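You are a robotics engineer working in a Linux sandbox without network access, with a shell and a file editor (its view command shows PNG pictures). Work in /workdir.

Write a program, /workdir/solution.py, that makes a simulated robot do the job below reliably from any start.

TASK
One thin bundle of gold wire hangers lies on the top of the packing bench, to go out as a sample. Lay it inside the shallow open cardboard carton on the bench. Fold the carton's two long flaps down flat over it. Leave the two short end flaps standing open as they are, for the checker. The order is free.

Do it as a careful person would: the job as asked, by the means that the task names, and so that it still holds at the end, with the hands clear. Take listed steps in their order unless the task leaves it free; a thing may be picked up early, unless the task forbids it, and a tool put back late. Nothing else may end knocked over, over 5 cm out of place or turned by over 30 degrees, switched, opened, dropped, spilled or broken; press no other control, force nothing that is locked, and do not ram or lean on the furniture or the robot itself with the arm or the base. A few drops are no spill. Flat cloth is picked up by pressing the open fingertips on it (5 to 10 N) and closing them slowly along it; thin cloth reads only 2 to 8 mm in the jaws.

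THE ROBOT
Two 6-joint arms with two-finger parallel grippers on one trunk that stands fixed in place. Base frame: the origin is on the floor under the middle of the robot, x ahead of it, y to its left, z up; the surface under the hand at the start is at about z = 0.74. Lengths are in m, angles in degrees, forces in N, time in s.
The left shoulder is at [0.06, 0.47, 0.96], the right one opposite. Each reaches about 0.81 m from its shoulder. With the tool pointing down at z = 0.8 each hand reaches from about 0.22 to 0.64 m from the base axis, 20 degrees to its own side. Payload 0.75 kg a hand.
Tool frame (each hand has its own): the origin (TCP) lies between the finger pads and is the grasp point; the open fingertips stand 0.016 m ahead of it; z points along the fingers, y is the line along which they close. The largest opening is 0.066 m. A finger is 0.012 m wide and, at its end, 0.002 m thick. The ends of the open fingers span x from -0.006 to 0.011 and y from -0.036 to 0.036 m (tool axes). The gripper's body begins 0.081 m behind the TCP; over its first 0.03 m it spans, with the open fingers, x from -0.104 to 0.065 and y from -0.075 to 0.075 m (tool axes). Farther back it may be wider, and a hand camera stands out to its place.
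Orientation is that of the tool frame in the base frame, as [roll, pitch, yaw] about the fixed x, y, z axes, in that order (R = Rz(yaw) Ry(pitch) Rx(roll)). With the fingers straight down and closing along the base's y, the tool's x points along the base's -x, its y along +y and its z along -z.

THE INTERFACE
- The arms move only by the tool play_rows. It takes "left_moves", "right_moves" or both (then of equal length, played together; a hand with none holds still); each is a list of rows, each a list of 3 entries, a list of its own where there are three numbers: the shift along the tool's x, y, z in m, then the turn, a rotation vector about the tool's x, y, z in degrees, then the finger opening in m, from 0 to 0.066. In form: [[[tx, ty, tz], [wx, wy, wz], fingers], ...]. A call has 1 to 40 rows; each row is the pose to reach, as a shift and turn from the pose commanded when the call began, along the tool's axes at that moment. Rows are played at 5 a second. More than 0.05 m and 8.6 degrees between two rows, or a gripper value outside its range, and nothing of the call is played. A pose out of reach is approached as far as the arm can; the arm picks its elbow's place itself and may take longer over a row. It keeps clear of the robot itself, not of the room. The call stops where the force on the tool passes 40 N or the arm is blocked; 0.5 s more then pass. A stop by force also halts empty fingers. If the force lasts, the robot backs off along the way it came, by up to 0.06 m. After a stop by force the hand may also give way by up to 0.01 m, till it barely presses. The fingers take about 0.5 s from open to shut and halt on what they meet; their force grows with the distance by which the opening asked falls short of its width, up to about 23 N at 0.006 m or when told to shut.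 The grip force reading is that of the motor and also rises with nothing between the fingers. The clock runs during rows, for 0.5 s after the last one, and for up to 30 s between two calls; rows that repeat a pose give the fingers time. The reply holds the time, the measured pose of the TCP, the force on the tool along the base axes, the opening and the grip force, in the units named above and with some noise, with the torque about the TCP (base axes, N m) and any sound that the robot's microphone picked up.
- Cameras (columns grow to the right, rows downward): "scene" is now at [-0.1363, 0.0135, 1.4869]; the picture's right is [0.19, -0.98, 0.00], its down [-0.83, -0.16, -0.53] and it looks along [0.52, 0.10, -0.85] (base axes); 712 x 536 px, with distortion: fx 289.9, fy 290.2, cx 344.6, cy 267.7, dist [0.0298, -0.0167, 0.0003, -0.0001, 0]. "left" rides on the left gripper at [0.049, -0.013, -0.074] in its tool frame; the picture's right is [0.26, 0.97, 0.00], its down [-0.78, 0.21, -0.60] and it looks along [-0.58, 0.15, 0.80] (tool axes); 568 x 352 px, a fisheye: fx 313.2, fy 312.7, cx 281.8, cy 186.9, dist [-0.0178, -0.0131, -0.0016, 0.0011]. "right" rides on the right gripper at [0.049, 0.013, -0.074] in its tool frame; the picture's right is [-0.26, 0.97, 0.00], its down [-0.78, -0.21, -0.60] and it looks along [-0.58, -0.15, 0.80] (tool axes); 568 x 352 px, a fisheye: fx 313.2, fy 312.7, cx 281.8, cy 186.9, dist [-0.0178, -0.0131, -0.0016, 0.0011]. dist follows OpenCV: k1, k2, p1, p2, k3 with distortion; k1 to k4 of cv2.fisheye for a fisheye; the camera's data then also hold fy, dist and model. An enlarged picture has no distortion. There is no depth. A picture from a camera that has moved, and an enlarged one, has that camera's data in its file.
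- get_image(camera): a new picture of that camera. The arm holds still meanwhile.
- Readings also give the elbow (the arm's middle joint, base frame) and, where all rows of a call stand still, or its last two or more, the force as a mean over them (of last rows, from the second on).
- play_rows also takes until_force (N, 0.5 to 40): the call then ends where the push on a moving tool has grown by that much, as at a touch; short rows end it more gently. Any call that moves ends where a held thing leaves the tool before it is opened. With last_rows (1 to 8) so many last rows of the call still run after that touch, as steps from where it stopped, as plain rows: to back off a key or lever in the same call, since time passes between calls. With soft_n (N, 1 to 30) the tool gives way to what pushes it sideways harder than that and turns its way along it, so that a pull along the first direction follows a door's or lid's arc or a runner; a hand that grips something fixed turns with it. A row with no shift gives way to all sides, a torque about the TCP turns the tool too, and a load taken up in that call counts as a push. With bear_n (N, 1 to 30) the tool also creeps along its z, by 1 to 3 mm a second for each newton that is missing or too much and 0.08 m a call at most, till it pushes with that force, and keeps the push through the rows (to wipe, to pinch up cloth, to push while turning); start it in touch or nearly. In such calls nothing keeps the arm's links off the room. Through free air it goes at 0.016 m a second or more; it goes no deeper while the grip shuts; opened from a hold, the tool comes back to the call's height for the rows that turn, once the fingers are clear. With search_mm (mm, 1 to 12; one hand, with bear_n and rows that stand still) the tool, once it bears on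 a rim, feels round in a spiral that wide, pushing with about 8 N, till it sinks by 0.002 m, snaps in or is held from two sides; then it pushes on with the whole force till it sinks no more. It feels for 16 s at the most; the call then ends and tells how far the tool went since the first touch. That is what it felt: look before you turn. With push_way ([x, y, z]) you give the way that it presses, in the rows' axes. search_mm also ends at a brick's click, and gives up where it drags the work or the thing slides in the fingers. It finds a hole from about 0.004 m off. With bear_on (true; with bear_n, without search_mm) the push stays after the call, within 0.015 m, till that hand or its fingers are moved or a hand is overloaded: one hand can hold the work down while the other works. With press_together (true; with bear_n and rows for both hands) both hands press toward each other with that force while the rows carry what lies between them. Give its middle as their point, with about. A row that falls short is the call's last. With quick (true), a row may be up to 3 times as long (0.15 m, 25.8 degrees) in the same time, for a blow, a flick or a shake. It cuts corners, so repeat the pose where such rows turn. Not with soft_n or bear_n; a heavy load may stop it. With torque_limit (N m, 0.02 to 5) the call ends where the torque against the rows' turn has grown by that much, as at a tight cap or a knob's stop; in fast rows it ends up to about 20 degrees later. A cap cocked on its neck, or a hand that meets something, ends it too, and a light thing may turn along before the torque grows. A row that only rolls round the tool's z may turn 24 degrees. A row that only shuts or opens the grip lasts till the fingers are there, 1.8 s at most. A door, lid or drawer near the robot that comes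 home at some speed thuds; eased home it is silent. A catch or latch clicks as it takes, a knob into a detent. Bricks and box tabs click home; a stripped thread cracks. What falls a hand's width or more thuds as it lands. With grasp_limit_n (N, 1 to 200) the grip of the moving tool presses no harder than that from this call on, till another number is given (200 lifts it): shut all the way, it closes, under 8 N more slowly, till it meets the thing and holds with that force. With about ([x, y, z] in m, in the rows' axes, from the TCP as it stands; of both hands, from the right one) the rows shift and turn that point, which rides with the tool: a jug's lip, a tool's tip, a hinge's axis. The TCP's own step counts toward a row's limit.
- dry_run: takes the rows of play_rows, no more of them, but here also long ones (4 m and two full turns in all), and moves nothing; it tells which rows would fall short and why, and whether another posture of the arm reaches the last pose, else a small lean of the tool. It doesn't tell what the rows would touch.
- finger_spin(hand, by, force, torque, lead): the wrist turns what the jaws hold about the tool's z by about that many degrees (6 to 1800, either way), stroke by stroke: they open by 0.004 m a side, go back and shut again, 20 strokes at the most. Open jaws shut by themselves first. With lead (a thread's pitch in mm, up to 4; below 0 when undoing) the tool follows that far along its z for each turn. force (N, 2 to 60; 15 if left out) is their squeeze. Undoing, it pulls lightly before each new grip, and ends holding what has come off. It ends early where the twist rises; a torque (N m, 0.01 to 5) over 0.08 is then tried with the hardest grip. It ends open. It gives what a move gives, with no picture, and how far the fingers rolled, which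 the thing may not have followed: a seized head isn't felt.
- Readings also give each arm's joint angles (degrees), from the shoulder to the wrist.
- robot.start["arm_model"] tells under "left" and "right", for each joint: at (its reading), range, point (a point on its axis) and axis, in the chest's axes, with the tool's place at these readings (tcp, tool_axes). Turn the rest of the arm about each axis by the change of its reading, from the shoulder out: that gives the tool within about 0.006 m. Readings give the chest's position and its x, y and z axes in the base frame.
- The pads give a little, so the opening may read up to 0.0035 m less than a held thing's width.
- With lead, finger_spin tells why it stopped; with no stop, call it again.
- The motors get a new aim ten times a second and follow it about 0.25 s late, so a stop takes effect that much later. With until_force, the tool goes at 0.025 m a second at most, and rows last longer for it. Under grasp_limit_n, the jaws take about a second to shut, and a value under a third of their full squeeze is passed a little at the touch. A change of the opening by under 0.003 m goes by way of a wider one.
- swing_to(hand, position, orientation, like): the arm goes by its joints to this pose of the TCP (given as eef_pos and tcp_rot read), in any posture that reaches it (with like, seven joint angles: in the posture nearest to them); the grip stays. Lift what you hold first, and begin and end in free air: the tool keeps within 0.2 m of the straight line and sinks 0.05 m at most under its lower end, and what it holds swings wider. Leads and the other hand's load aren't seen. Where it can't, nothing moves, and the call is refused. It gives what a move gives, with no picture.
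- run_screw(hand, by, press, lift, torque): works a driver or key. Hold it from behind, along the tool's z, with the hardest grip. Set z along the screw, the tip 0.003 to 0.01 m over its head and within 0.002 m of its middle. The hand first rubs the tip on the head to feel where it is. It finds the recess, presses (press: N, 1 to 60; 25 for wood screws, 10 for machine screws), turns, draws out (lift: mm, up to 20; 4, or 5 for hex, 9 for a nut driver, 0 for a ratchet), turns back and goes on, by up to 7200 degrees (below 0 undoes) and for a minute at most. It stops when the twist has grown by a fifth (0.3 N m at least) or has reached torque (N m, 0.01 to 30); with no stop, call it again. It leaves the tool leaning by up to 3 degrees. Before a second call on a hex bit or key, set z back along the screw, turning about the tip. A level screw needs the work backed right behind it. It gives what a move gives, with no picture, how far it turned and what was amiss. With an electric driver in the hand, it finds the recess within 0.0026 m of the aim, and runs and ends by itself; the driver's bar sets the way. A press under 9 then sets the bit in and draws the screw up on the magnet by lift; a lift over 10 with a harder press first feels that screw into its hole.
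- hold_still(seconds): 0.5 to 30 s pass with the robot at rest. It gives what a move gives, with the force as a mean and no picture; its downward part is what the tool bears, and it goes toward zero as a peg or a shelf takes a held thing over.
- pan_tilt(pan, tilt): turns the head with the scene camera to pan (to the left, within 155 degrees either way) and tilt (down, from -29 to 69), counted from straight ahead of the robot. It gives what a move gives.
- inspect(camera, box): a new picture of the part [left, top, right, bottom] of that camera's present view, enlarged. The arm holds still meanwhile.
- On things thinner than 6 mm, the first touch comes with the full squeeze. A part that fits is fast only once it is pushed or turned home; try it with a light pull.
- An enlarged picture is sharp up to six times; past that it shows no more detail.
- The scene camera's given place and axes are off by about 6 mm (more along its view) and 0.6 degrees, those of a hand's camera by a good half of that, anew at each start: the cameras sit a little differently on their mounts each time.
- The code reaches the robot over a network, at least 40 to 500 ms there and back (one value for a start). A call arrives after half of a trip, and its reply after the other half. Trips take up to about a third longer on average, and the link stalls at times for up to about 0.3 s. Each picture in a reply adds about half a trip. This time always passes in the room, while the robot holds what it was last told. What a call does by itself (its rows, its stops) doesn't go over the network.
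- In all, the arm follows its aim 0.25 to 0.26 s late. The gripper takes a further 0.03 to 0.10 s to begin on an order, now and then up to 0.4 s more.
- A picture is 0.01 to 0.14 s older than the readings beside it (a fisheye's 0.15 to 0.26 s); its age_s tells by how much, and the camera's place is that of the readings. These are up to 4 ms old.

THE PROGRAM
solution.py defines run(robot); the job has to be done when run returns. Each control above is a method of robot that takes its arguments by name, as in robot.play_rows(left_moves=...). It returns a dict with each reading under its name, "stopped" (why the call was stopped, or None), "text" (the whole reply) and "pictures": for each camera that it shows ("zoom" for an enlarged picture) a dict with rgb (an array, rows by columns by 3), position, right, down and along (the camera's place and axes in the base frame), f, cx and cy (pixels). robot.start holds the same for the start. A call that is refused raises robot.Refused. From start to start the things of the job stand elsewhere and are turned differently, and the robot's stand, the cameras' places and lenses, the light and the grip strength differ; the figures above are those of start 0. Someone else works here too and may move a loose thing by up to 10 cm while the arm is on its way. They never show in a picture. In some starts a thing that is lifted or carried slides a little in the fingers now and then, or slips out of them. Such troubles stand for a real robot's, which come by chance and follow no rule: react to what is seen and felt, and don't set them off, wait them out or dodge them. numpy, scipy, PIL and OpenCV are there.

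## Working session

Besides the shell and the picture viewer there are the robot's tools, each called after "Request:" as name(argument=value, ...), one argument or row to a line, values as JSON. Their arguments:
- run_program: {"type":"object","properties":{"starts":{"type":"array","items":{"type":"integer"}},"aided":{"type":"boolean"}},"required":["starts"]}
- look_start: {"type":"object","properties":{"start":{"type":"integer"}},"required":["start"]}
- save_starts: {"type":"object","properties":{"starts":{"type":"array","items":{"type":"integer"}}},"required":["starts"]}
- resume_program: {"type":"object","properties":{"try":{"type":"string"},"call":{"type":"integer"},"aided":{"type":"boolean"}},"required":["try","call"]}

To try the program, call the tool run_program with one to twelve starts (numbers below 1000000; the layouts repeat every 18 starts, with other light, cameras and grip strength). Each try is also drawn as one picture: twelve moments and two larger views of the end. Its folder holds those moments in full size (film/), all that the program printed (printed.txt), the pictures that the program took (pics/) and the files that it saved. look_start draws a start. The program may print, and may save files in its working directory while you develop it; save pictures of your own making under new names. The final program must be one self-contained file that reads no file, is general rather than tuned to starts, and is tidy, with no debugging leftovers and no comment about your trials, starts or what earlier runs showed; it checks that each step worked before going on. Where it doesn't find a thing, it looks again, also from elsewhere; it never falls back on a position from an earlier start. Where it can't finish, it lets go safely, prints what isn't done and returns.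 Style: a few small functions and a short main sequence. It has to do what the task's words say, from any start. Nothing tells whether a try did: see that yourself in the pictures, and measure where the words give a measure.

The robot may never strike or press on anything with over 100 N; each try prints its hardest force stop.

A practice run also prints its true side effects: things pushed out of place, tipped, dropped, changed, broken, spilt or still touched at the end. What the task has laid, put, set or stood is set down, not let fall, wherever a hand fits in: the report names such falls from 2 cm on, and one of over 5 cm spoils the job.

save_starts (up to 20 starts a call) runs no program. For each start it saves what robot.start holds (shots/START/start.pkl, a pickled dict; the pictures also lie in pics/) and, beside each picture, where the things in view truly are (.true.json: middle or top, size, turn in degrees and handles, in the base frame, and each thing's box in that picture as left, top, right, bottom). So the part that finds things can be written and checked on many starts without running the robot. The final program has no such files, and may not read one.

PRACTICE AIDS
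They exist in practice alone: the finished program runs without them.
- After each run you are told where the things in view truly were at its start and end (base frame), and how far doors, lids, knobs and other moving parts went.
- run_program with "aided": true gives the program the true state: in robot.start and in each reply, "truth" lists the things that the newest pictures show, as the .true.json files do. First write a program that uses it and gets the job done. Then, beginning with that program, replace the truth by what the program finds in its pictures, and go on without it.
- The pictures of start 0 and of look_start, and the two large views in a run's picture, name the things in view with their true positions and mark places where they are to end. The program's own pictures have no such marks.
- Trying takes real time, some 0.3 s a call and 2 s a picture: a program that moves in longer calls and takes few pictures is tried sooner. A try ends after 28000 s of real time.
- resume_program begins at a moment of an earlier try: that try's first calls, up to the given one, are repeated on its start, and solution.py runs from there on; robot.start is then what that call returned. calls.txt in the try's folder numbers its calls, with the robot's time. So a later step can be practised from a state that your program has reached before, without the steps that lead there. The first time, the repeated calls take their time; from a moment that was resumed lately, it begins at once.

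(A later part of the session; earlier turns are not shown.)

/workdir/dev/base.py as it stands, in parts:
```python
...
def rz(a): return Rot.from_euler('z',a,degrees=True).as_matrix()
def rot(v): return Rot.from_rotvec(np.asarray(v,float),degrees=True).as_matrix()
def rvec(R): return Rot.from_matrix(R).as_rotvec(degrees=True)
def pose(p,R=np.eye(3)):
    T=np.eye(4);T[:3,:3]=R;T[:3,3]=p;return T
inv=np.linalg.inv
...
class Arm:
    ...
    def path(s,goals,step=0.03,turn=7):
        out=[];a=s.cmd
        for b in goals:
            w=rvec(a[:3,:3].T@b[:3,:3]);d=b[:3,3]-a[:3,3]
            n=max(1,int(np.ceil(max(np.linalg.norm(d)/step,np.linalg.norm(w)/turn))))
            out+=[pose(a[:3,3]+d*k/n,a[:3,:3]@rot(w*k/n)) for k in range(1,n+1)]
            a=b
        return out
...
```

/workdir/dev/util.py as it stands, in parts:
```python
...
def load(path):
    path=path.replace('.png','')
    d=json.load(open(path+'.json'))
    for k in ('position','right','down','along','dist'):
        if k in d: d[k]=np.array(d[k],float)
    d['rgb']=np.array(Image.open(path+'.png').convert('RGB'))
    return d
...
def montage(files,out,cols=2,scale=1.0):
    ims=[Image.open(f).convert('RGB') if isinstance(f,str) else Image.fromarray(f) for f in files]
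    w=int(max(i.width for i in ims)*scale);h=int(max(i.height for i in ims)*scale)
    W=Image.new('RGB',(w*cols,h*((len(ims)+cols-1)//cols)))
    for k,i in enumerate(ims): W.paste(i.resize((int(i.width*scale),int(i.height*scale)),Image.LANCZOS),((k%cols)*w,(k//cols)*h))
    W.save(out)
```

View /workdir/runs/010_start23/film.png

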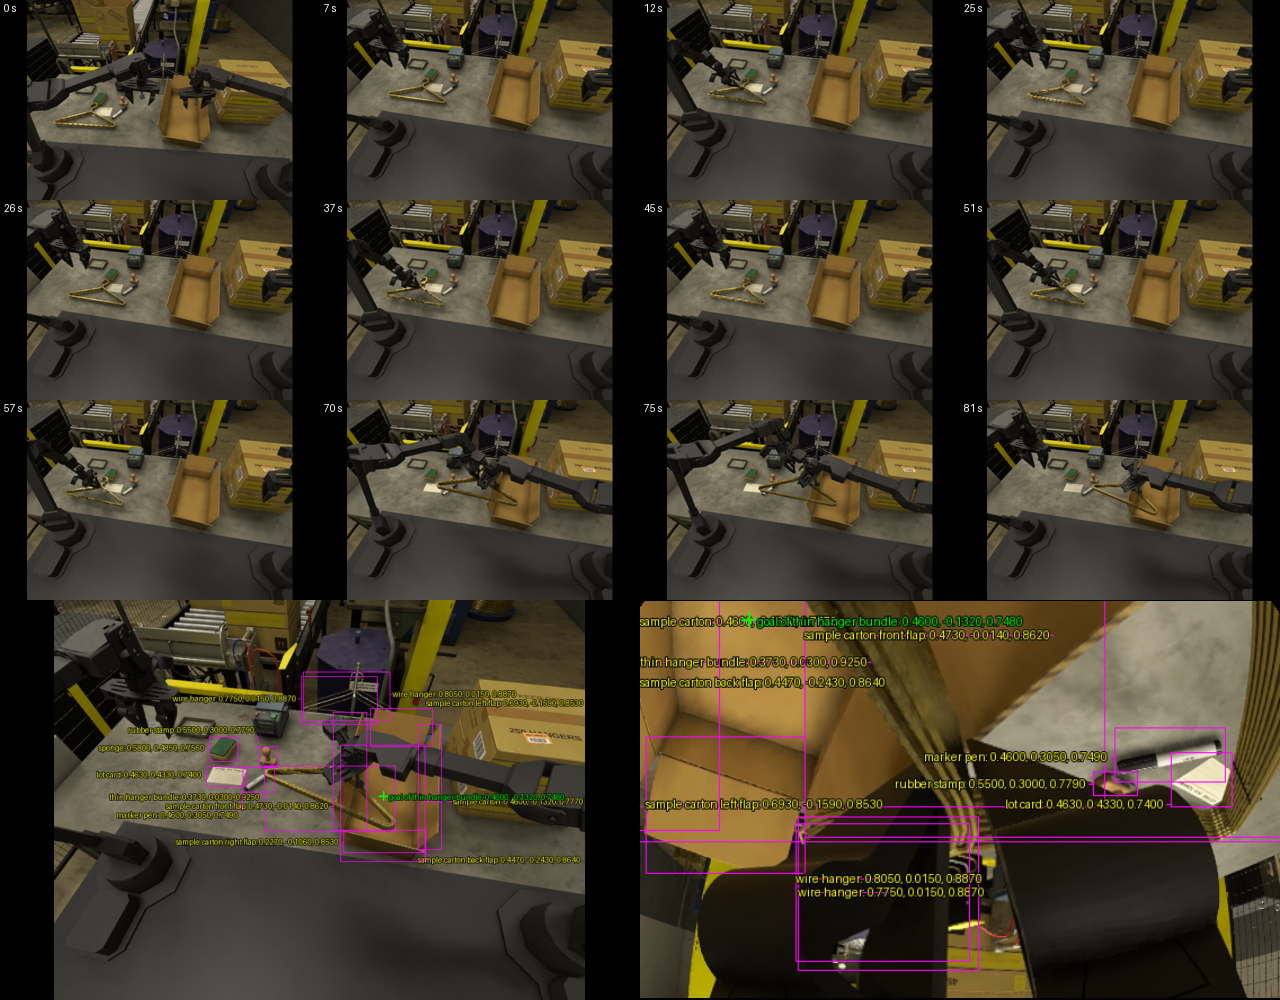

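```bash
cd /workdir; python - <<'E'
import sys;sys.path.insert(0,'/workdir/dev')
from util import *
ims=[]
for s in (21,23,19,28,29,30):
    L=pickle.load(open('runs/010_start%d/log.pkl'%s,'rb'))
    for t in (('above','left'),('down','left'),('up','left'),('handover','right')):
        c=[l for l in L if (l['tag'],l['cam'])==t]
        ims.append(c[-1]['pic']['rgb'] if c else np.zeros((352,568,3),np.uint8))
montage(ims,'pics/m.png',cols=4,scale=0.85)
print({k:(v if k!='rgb' else v.shape) for k,v in c[-1]['pic'].items()})
E
```

```text
{'position': array([ 0.295 , -0.0447,  1.1162]), 'right': array([-0.7107,  0.6868,  0.1523]), 'down': array([0.419 , 0.2393, 0.8758]), 'along': array([ 0.5651,  0.6863, -0.4578]), 'f': 313.2, 'cx': 281.8, 'cy': 186.9, 'fy': 312.7, 'dist': array([-0.0178, -0.0131, -0.0016,  0.0011]), 'model': 'fisheye', 'age_s': 0.207, 'rgb': (352, 568, 3)}
```

View /workdir/pics/m.png

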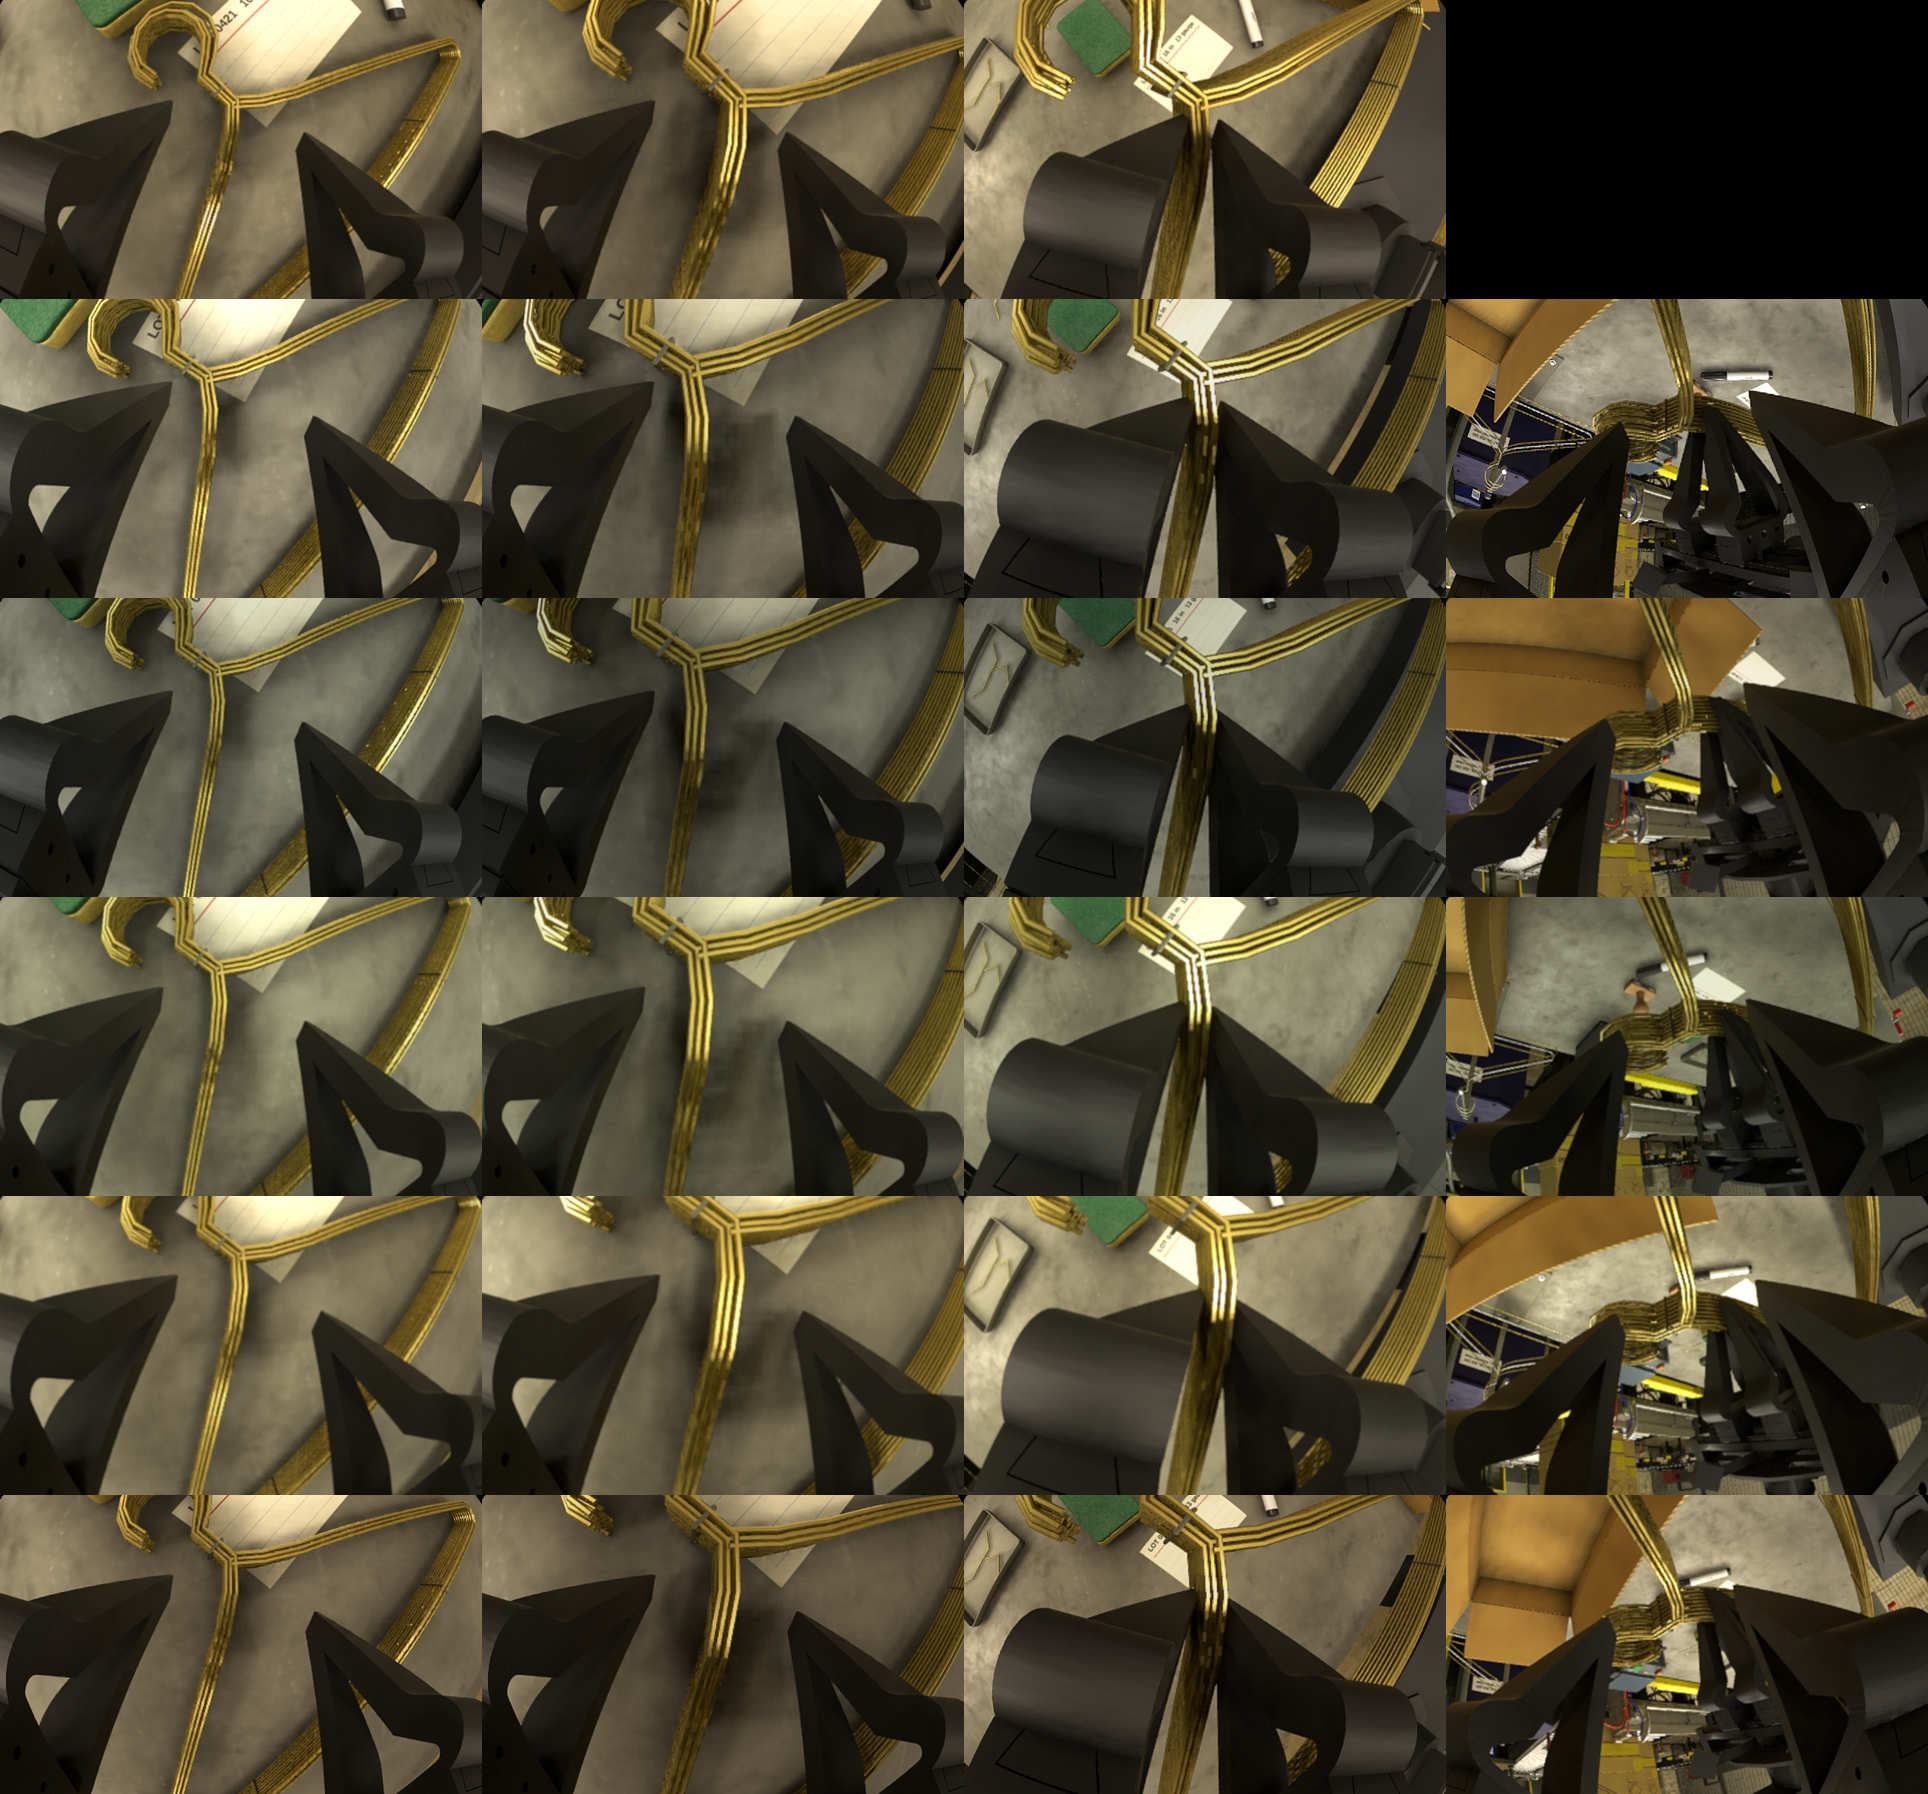

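```bash
cd /workdir; cat > dev/logs.py <<'E'
import pickle,glob,re
def logs(pat):
    for f in sorted(glob.glob('/workdir/runs/%s/log.pkl'%pat)):
        for k,l in enumerate(pickle.load(open(f,'rb'))):
            l['run']=f.split('/')[-2];l['k']=k
            yield l
def tr(l,name):
    out={}
    for t in l['truth'] or []:
        if t['name']==name: out.update(t)
    return out
E
python - <<'E'
import sys;sys.path.insert(0,'/workdir/dev')
from util import *
from logs import *
import matplotlib; matplotlib.use('Agg'); import matplotlib.pyplot as plt
E
python - <<'E'
import sys;sys.path.insert(0,'/workdir/dev')
from util import *
from logs import *
ims=[]
for l in list(logs('009*'))+list(logs('010*')):
    if (l['tag'],l['cam']) in (('hover0.21','zoom'),('handover','right'),('held','left')):
        im=cv2.GaussianBlur(l['pic']['rgb'].astype(np.float32),(0,0),1.2)+1
        a=np.log(im[...,0]/im[...,1]);b=np.log(im[...,1]/im[...,2]);ok=im[...,1]>35
        H=np.histogram2d(b[ok],a[ok],bins=(180,200),range=((-0.3,1.5),(-0.2,0.6)))[0]
        H=cv2.resize((np.log1p(H)*40).clip(0,255).astype(np.uint8)[::-1],None,fx=1.6,fy=1.6)
        H=cv2.cvtColor(H,cv2.COLOR_GRAY2RGB)
        for x in np.arange(0,0.6,0.1): cv2.line(H,(int((x+0.2)*400),0),(int((x+0.2)*400),288),(80,0,0),1)
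        for y in (0,0.5,1): cv2.line(H,(0,int((1.5-y)*160)),(320,int((1.5-y)*160)),(80,0,0),1)
        cv2.putText(H,l['run'][4:]+' '+l['cam'],(5,15),0,0.5,(0,255,0));ims.append(H)
montage(ims,'pics/m.png',cols=6)
E
```

```text
Traceback (most recent call last):
  File "<stdin>", line 4, in <module>
ModuleNotFoundError: No module named 'matplotlib'
```

View /workdir/pics/m.png

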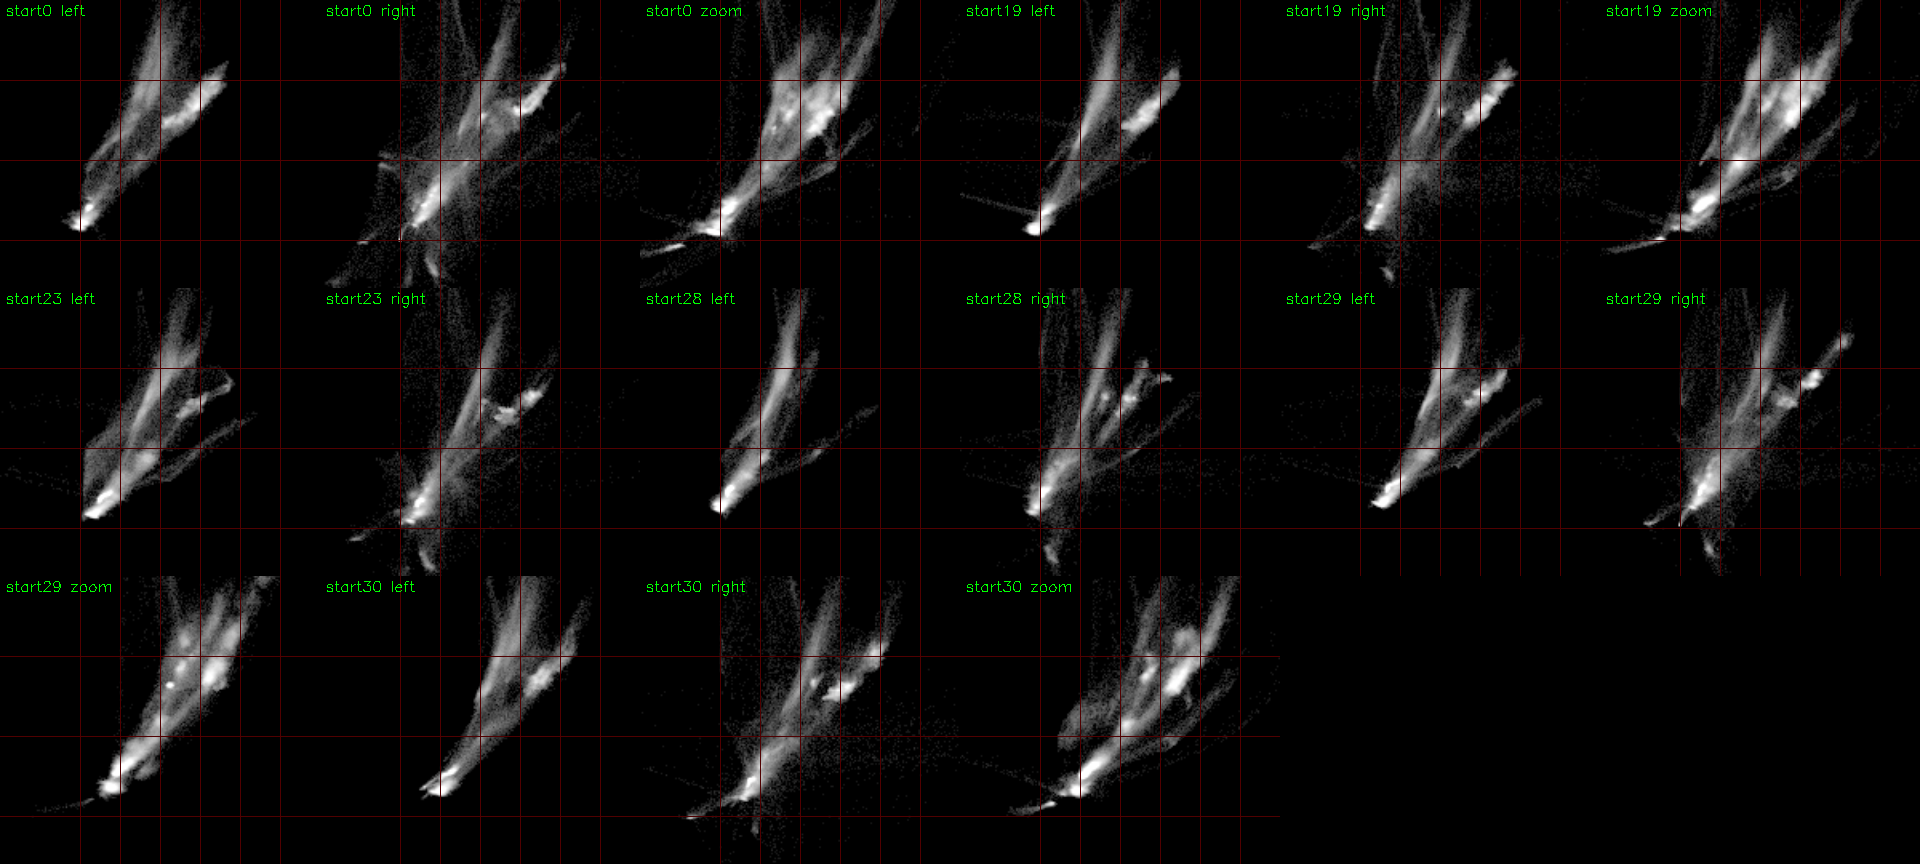

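```bash
cd /workdir; cat > dev/vis.py <<'E'
import numpy as np, cv2
from scipy.spatial.transform import Rotation as Rot
def ramp(x,lo,hi): return np.clip((x-lo)/(hi-lo),0,1)
def colours(pic):
    rgb=cv2.GaussianBlur(pic['rgb'].astype(np.float32),(0,0),1.0)+2
    red,yellow=np.log(rgb[...,0]/rgb[...,1]),np.log(rgb[...,1]/rgb[...,2])
    grey=(yellow<0.35)&(rgb[...,1]>40)
    red,yellow=red-np.median(red[grey]),yellow-np.median(yellow[grey])
    strong=ramp(yellow,0.15,0.45)*ramp(rgb[...,1],14,24)
    warmth=red/np.maximum(yellow,0.1)
    card=ramp(warmth,0.22,0.29)
    return strong*ramp(warmth,0.04,0.09)*(1-card),strong*card
E
python - <<'E'
import sys;sys.path.insert(0,'/workdir/dev')
from util import *
from logs import *
from vis import *
ims=[]
for l in list(logs('009*'))+list(logs('010*')):
    if (l['tag'],l['cam']) in (('hover0.21','zoom'),('handover','right'),('handover','zoom')):
        g,c=colours(l['pic'])
        ims.append((np.stack([c*0.7,g,l['pic']['rgb'][...,2]/400],-1)*255).astype(np.uint8))
montage(ims,'pics/m.png',cols=4,scale=0.68)
E
```

```text
(no output)
```

View /workdir/pics/m.png

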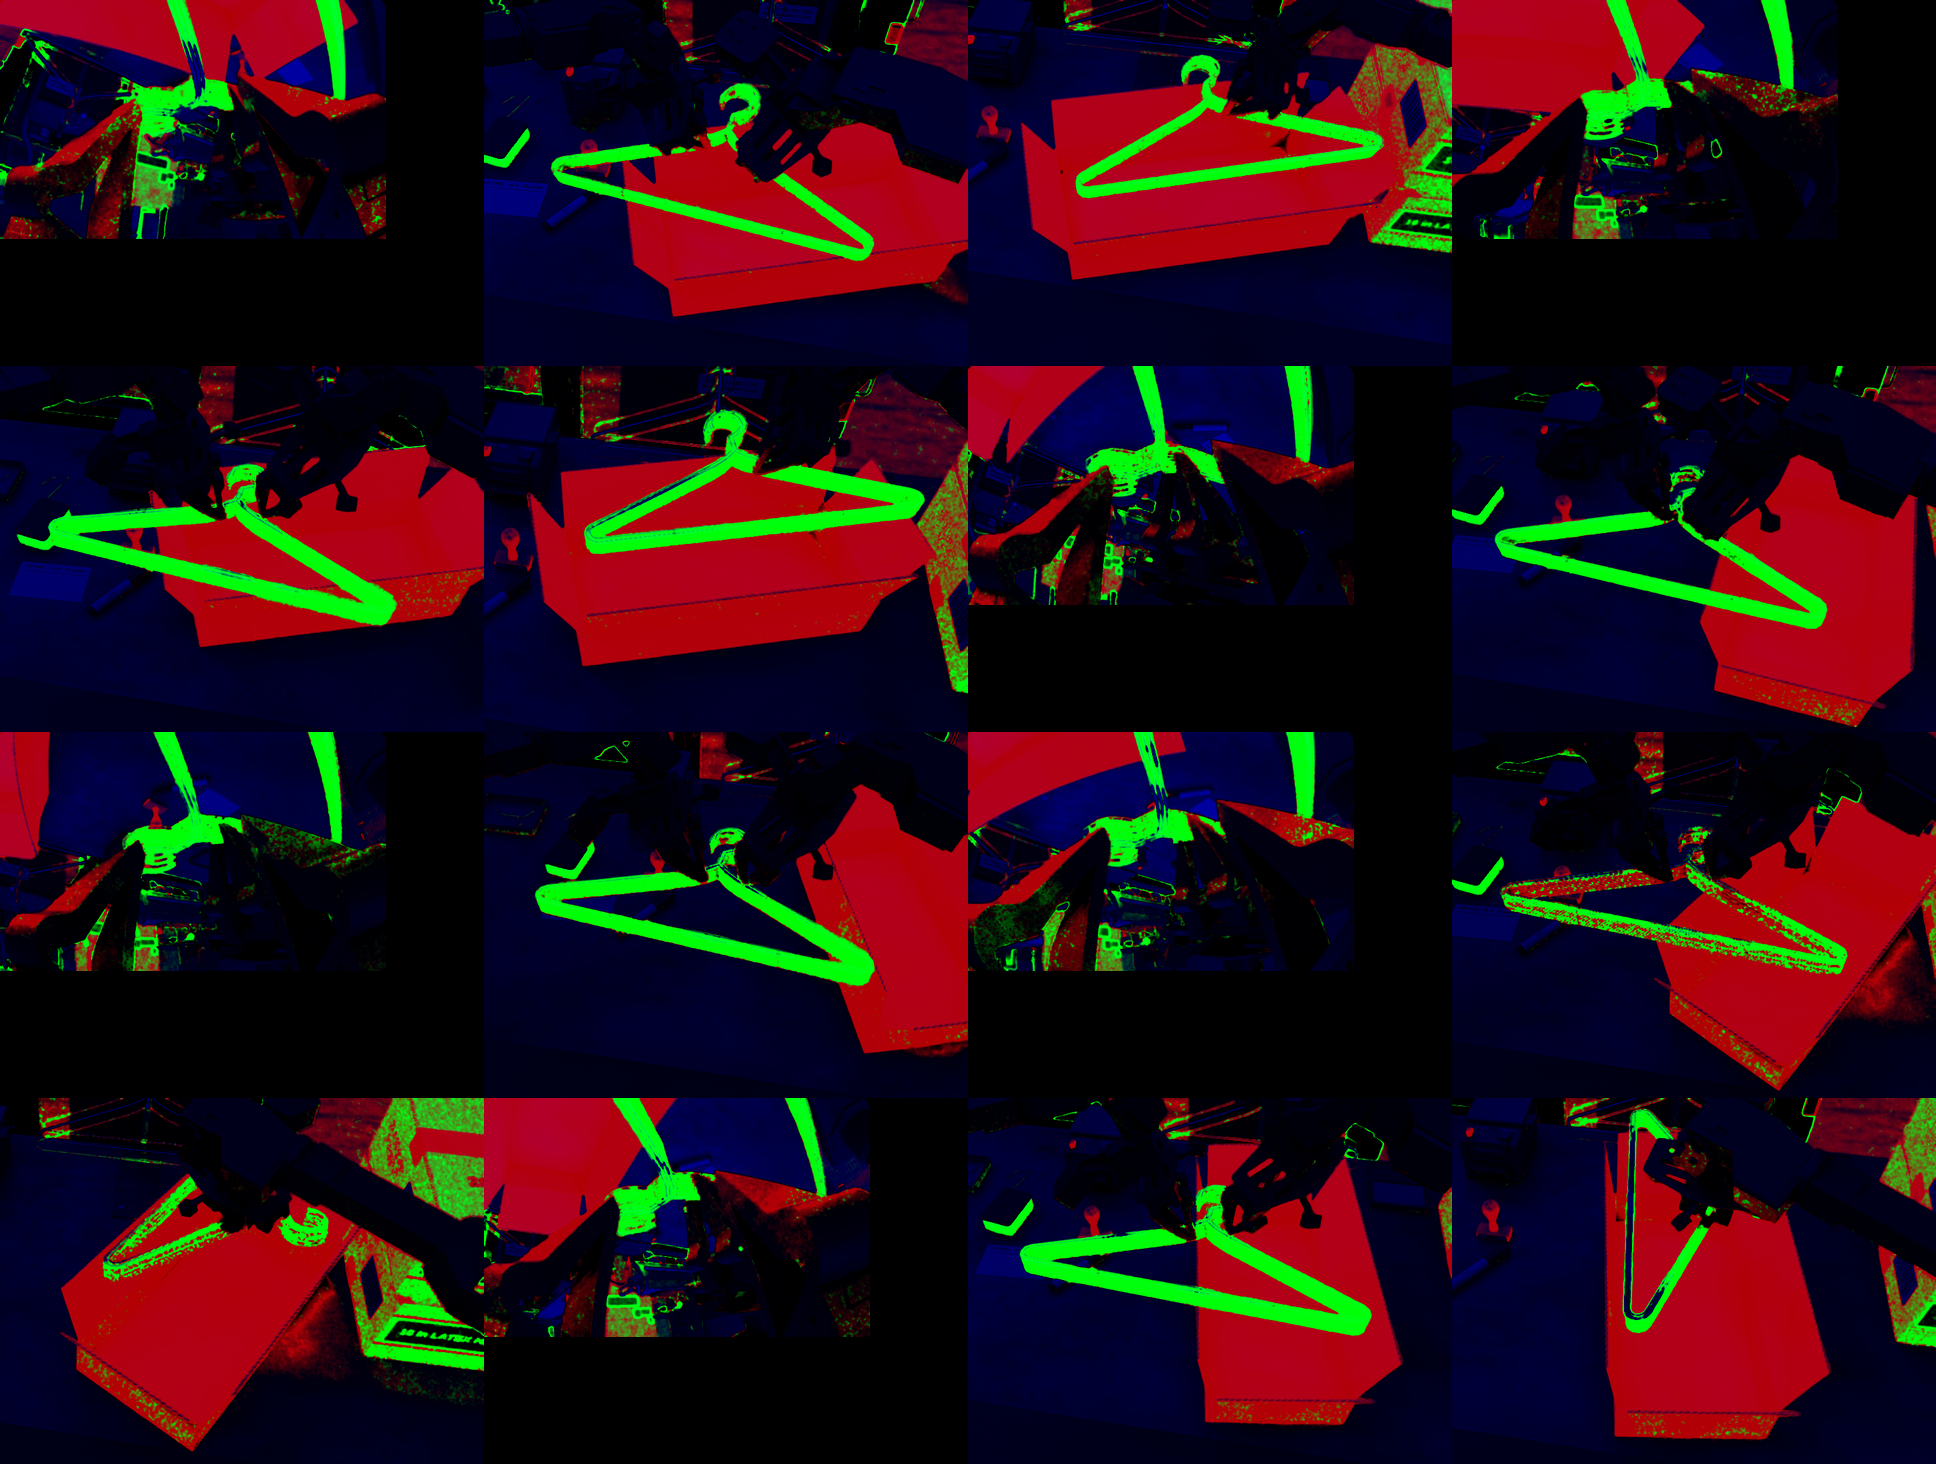

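```bash
cd /workdir; cat > dev/vis.py <<'E'
import numpy as np, cv2
from scipy.spatial.transform import Rotation as Rot
RNG=np.random.default_rng(0)
def ramp(x,lo,hi): return np.clip((x-lo)/(hi-lo),0,1)
def unit(v): return v/np.linalg.norm(v,axis=-1,keepdims=True)
def chroma(pic):
    rgb=cv2.GaussianBlur(pic['rgb'].astype(np.float32),(0,0),1.0)+2
    red,yellow=np.log(rgb[...,0]/rgb[...,1]),np.log(rgb[...,1]/rgb[...,2])
    grey=(yellow<0.35)&(rgb[...,1]>40)
    return red-np.median(red[grey]),yellow-np.median(yellow[grey]),rgb[...,1]
def colours(pic):
    red,yellow,g=chroma(pic)
    strong=ramp(yellow,0.15,0.5)*ramp(g,14,24)
    warmth=red/np.maximum(yellow,0.1)
    card=ramp(warmth,0.2,0.34)
    return strong*ramp(warmth,0.02,0.08)*(1-card),strong*card
def project(pic,P):
    q=(P-pic['position'])@np.array([pic['right'],pic['down'],pic['along']]).T
    r=np.hypot(q[...,0],q[...,1])+1e-9
    if pic.get('model')=='fisheye':
        a=np.arctan2(r,q[...,2]);s=a*np.polyval([*pic['dist'][::-1],1],a*a)/r
    else: s=1/np.maximum(q[...,2],1e-3)
    return q[...,:2]*s[...,None]*[pic['f'],pic.get('fy',pic['f'])]+[pic['cx'],pic['cy']]
def sample(img,uv):
    uv=uv.astype(np.float32)
    return cv2.remap(img,uv.reshape(len(uv),-1,2),None,cv2.INTER_LINEAR,borderMode=cv2.BORDER_REPLICATE).reshape(uv.shape[:-1])
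def moved(T,x):
    x=np.atleast_2d(x);D=np.tile(np.eye(4),(len(x),1,1))
    D[:,:3,3]=x[:,:3];D[:,:3,:3]=Rot.from_rotvec(x[:,3:6],degrees=True).as_matrix()
    return T@D
def place(Ts,P): return P.reshape(-1,3)@Ts[:,:3,:3].swapaxes(1,2)+Ts[:,None,:3,3]
def strand(corners,step):
    c=np.c_[np.array(corners,float)/1000,np.zeros(len(corners))];P=[];T=[]
    for a,b in zip(c,c[1:]):
        n=max(1,round(np.linalg.norm(b-a)/step))
        P+=[a+(b-a)*(k+.5)/n for k in range(n)];T+=[unit(b-a)]*n
    return np.array(P),np.array(T)
HALF=[(0,22),(14,11),(32,2),(192,-73),(197,-79),(197,-88),(189,-93),(0,-93)]
HOOK=[(0,22),(0,48)]+[(22*np.sin(a),72-22*np.cos(a)) for a in np.radians(np.arange(40,300,40))]
def model(half=HALF,hook=HOOK):
    parts=[strand(half,0.012),strand([(-u,v) for u,v in half],0.012),strand(hook,0.008)]
    return [np.concatenate(p) for p in zip(*parts)]
WIRE,TANG=model()
THICK=[0.0035,0.0135]
def probes(pic,T,blur):
    ray=WIRE-np.linalg.solve(T,[*pic['position'],1])[:3]
    across=unit(np.cross(TANG,ray))
    half=THICK[0]*np.hypot(across[:,0],across[:,1])+THICK[1]*abs(across[:,2])
    gap=1.5*blur*np.linalg.norm(ray,axis=1)/pic['f']
    inner,outer=np.maximum(half-gap,0),half+gap
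    return np.array([WIRE+across*d[:,None] for d in (inner,-inner,outer,-outer)])
def contrast(pic,img,Ts,P):
    v=sample(img,project(pic,place(Ts,P))).reshape(len(Ts),4,-1)
    return (v[:,0]+v[:,1]-v[:,2]-v[:,3]).mean(1)/2
def climb(score,spread,mean,cov,rounds,n=200):
    for _ in range(rounds):
        x=RNG.multivariate_normal(mean,cov,n)
        s=score(x)-0.003*((x/spread)**2).sum(1)
        top=x[np.argsort(-s)[:n//8]]
        cov=0.5*cov+0.5*(top-mean).T@(top-mean)/len(top);mean=top.mean(0)
    return mean,cov
def fit_bundle(pic,T,spread,blurs=(12,6,3,1.5),rounds=8):
    gold=colours(pic)[0];spread=np.array(spread,float);x=np.zeros(6);cov=np.diag(spread**2)
    for blur in blurs:
        img=cv2.GaussianBlur(gold,(0,0),blur);P=probes(pic,moved(T,x)[0],blur)
        x,cov=climb(lambda x:contrast(pic,img,moved(T,x),P),spread,x,cov,rounds)
        cov=cov*2+np.diag((spread*0.03)**2)
    B=moved(T,x)
    return B[0],float(contrast(pic,img,B,P)[0])
def draw(pic,B,scale=1):
    im=cv2.resize(pic['rgb'],None,fx=scale,fy=scale,interpolation=cv2.INTER_CUBIC)
    for p in ((project(pic,place(B[None],probes(pic,B,0)[2:]))[0]+.5)*scale-.5): cv2.circle(im,(int(round(p[0])),int(round(p[1]))),1+(scale>1),(0,255,255),-1)
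    return im
E
cat > dev/tv.py <<'E'
import sys;sys.path.insert(0,'/workdir/dev')
from util import montage
from base import *
from logs import *
from vis import *
def hold(p,along,lean): return pose(p,rz(along)@rot([0,lean,0])@np.diag([1.,-1,-1]))
GL=hold([-0.026,0.005,0.007],25,-25);GR=hold([0.028,0.004,0.006],-25,28)
def tpose(b):
    v=np.array(b['centre'])-b['handles'][0]+[0,0,0.002];v/=np.linalg.norm(v)
    u=np.cross(v,[0,0,1]);u/=np.linalg.norm(u)
    return pose(b['centre'],np.array([u,v,np.cross(u,v)]).T)
def diff(A,B):
    D=inv(A)@B
    return np.round(D[:3,3]*1000,1).tolist(),np.round(rvec(D[:3,:3]),1).tolist()
E
python - <<'E'
import sys;sys.path.insert(0,'/workdir/dev')
from tv import *
ims=[]
for l in list(logs('009*'))+list(logs('010*')):
    if (l['tag'],l['cam']) in (('above','left'),('down','left'),('bundle','zoom')):
        T=tpose(tr(l,'thin hanger bundle'));t=time.time()
        B,s=fit_bundle(l['pic'],T,[.01,.01,.01,3,3,3])
        print(l['run'],l['tag'],diff(T,B),round(s,2),round(time.time()-t,2))
        if l['run'] in ('010_start21','010_start19'): ims.append(draw(l['pic'],B,2))
montage(ims,'pics/m.png',cols=3,scale=0.5)
E
```

```text
009_start0 bundle ([-5.6, 3.8, -4.8], [0.6, 0.6, 0.8]) 0.51 0.32
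009_start0 above ([8.2, 10.3, 6.6], [-1.2, -2.8, 1.3]) 0.37 0.32
009_start0 down ([5.1, 12.9, 8.2], [0.1, -4.7, 2.4]) 0.17 0.32
010_start19 bundle ([2.4, 2.2, -7.6], [0.8, 1.0, 0.5]) 0.54 0.3
010_start19 above ([-4.0, 5.1, -11.8], [0.1, -1.4, 2.4]) 0.44 0.33
010_start19 down ([-6.2, 4.7, -12.7], [0.9, -2.2, 3.0]) 0.25 0.33
010_start21 bundle ([-4.5, 7.5, -5.3], [0.3, 0.0, -0.3]) 0.49 0.31
010_start21 above ([-15.0, -12.1, -14.9], [0.8, 5.3, -5.0]) 0.42 0.33
010_start21 down ([7.8, -0.7, -4.3], [-1.2, -2.7, 1.4]) 0.11 0.33
010_start21 bundle ([-4.1, 11.8, -8.9], [0.2, -1.9, 0.6]) 0.53 0.31
010_start23 bundle ([-2.1, 2.7, -4.6], [0.5, 0.4, 0.5]) 0.56 0.31
010_start23 above ([-9.2, 6.1, -0.6], [1.3, 0.3, 4.6]) 0.43 0.32
010_start23 down ([-9.0, 2.5, -2.4], [2.7, -0.4, 4.9]) 0.26 0.33
010_start23 bundle ([-1.7, 2.8, -5.0], [0.7, 0.7, 0.5]) 0.56 0.31
010_start23 above ([-7.3, 5.8, -0.3], [1.6, 0.3, 4.4]) 0.44 0.33
010_start23 down ([-8.3, 2.4, -2.9], [2.7, -0.2, 4.6]) 0.25 0.33
010_start23 bundle ([-1.0, 1.3, -2.9], [0.4, 0.3, 0.5]) 0.55 0.3
010_start23 above ([-8.0, 5.0, 0.1], [1.5, 0.3, 4.4]) 0.42 0.32
010_start23 down ([-8.6, 2.4, -2.1], [2.6, -0.3, 4.9]) 0.26 0.33
010_start28 bundle ([0.2, 10.2, -11.6], [0.5, 0.1, 0.5]) 0.55 0.31
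010_start28 above ([-3.5, 6.2, 0.8], [-0.1, -0.5, 2.1]) 0.43 0.32
010_start28 down ([-3.7, 5.6, 1.5], [2.0, -1.5, 2.3]) 0.21 0.32
010_start28 bundle ([0.9, 9.4, -6.6], [0.8, 1.2, 0.7]) 0.58 0.3
010_start29 bundle ([-0.5, -2.7, -7.2], [-1.6, -1.1, -0.4]) 0.31 0.3
010_start29 above ([8.4, 1.3, 3.3], [-0.9, -0.7, -0.1]) 0.41 0.32
010_start29 down ([8.2, 1.6, 4.5], [0.4, -2.4, 0.2]) 0.17 0.33
010_start30 bundle ([2.5, 10.7, -0.0], [0.9, 0.4, 0.2]) 0.47 0.3
010_start30 above ([1.5, 2.7, 0.3], [0.7, 0.8, -2.9]) 0.47 0.33
010_start30 down ([2.6, 1.0, -1.5], [0.7, -0.8, -2.8]) 0.25 0.34
```

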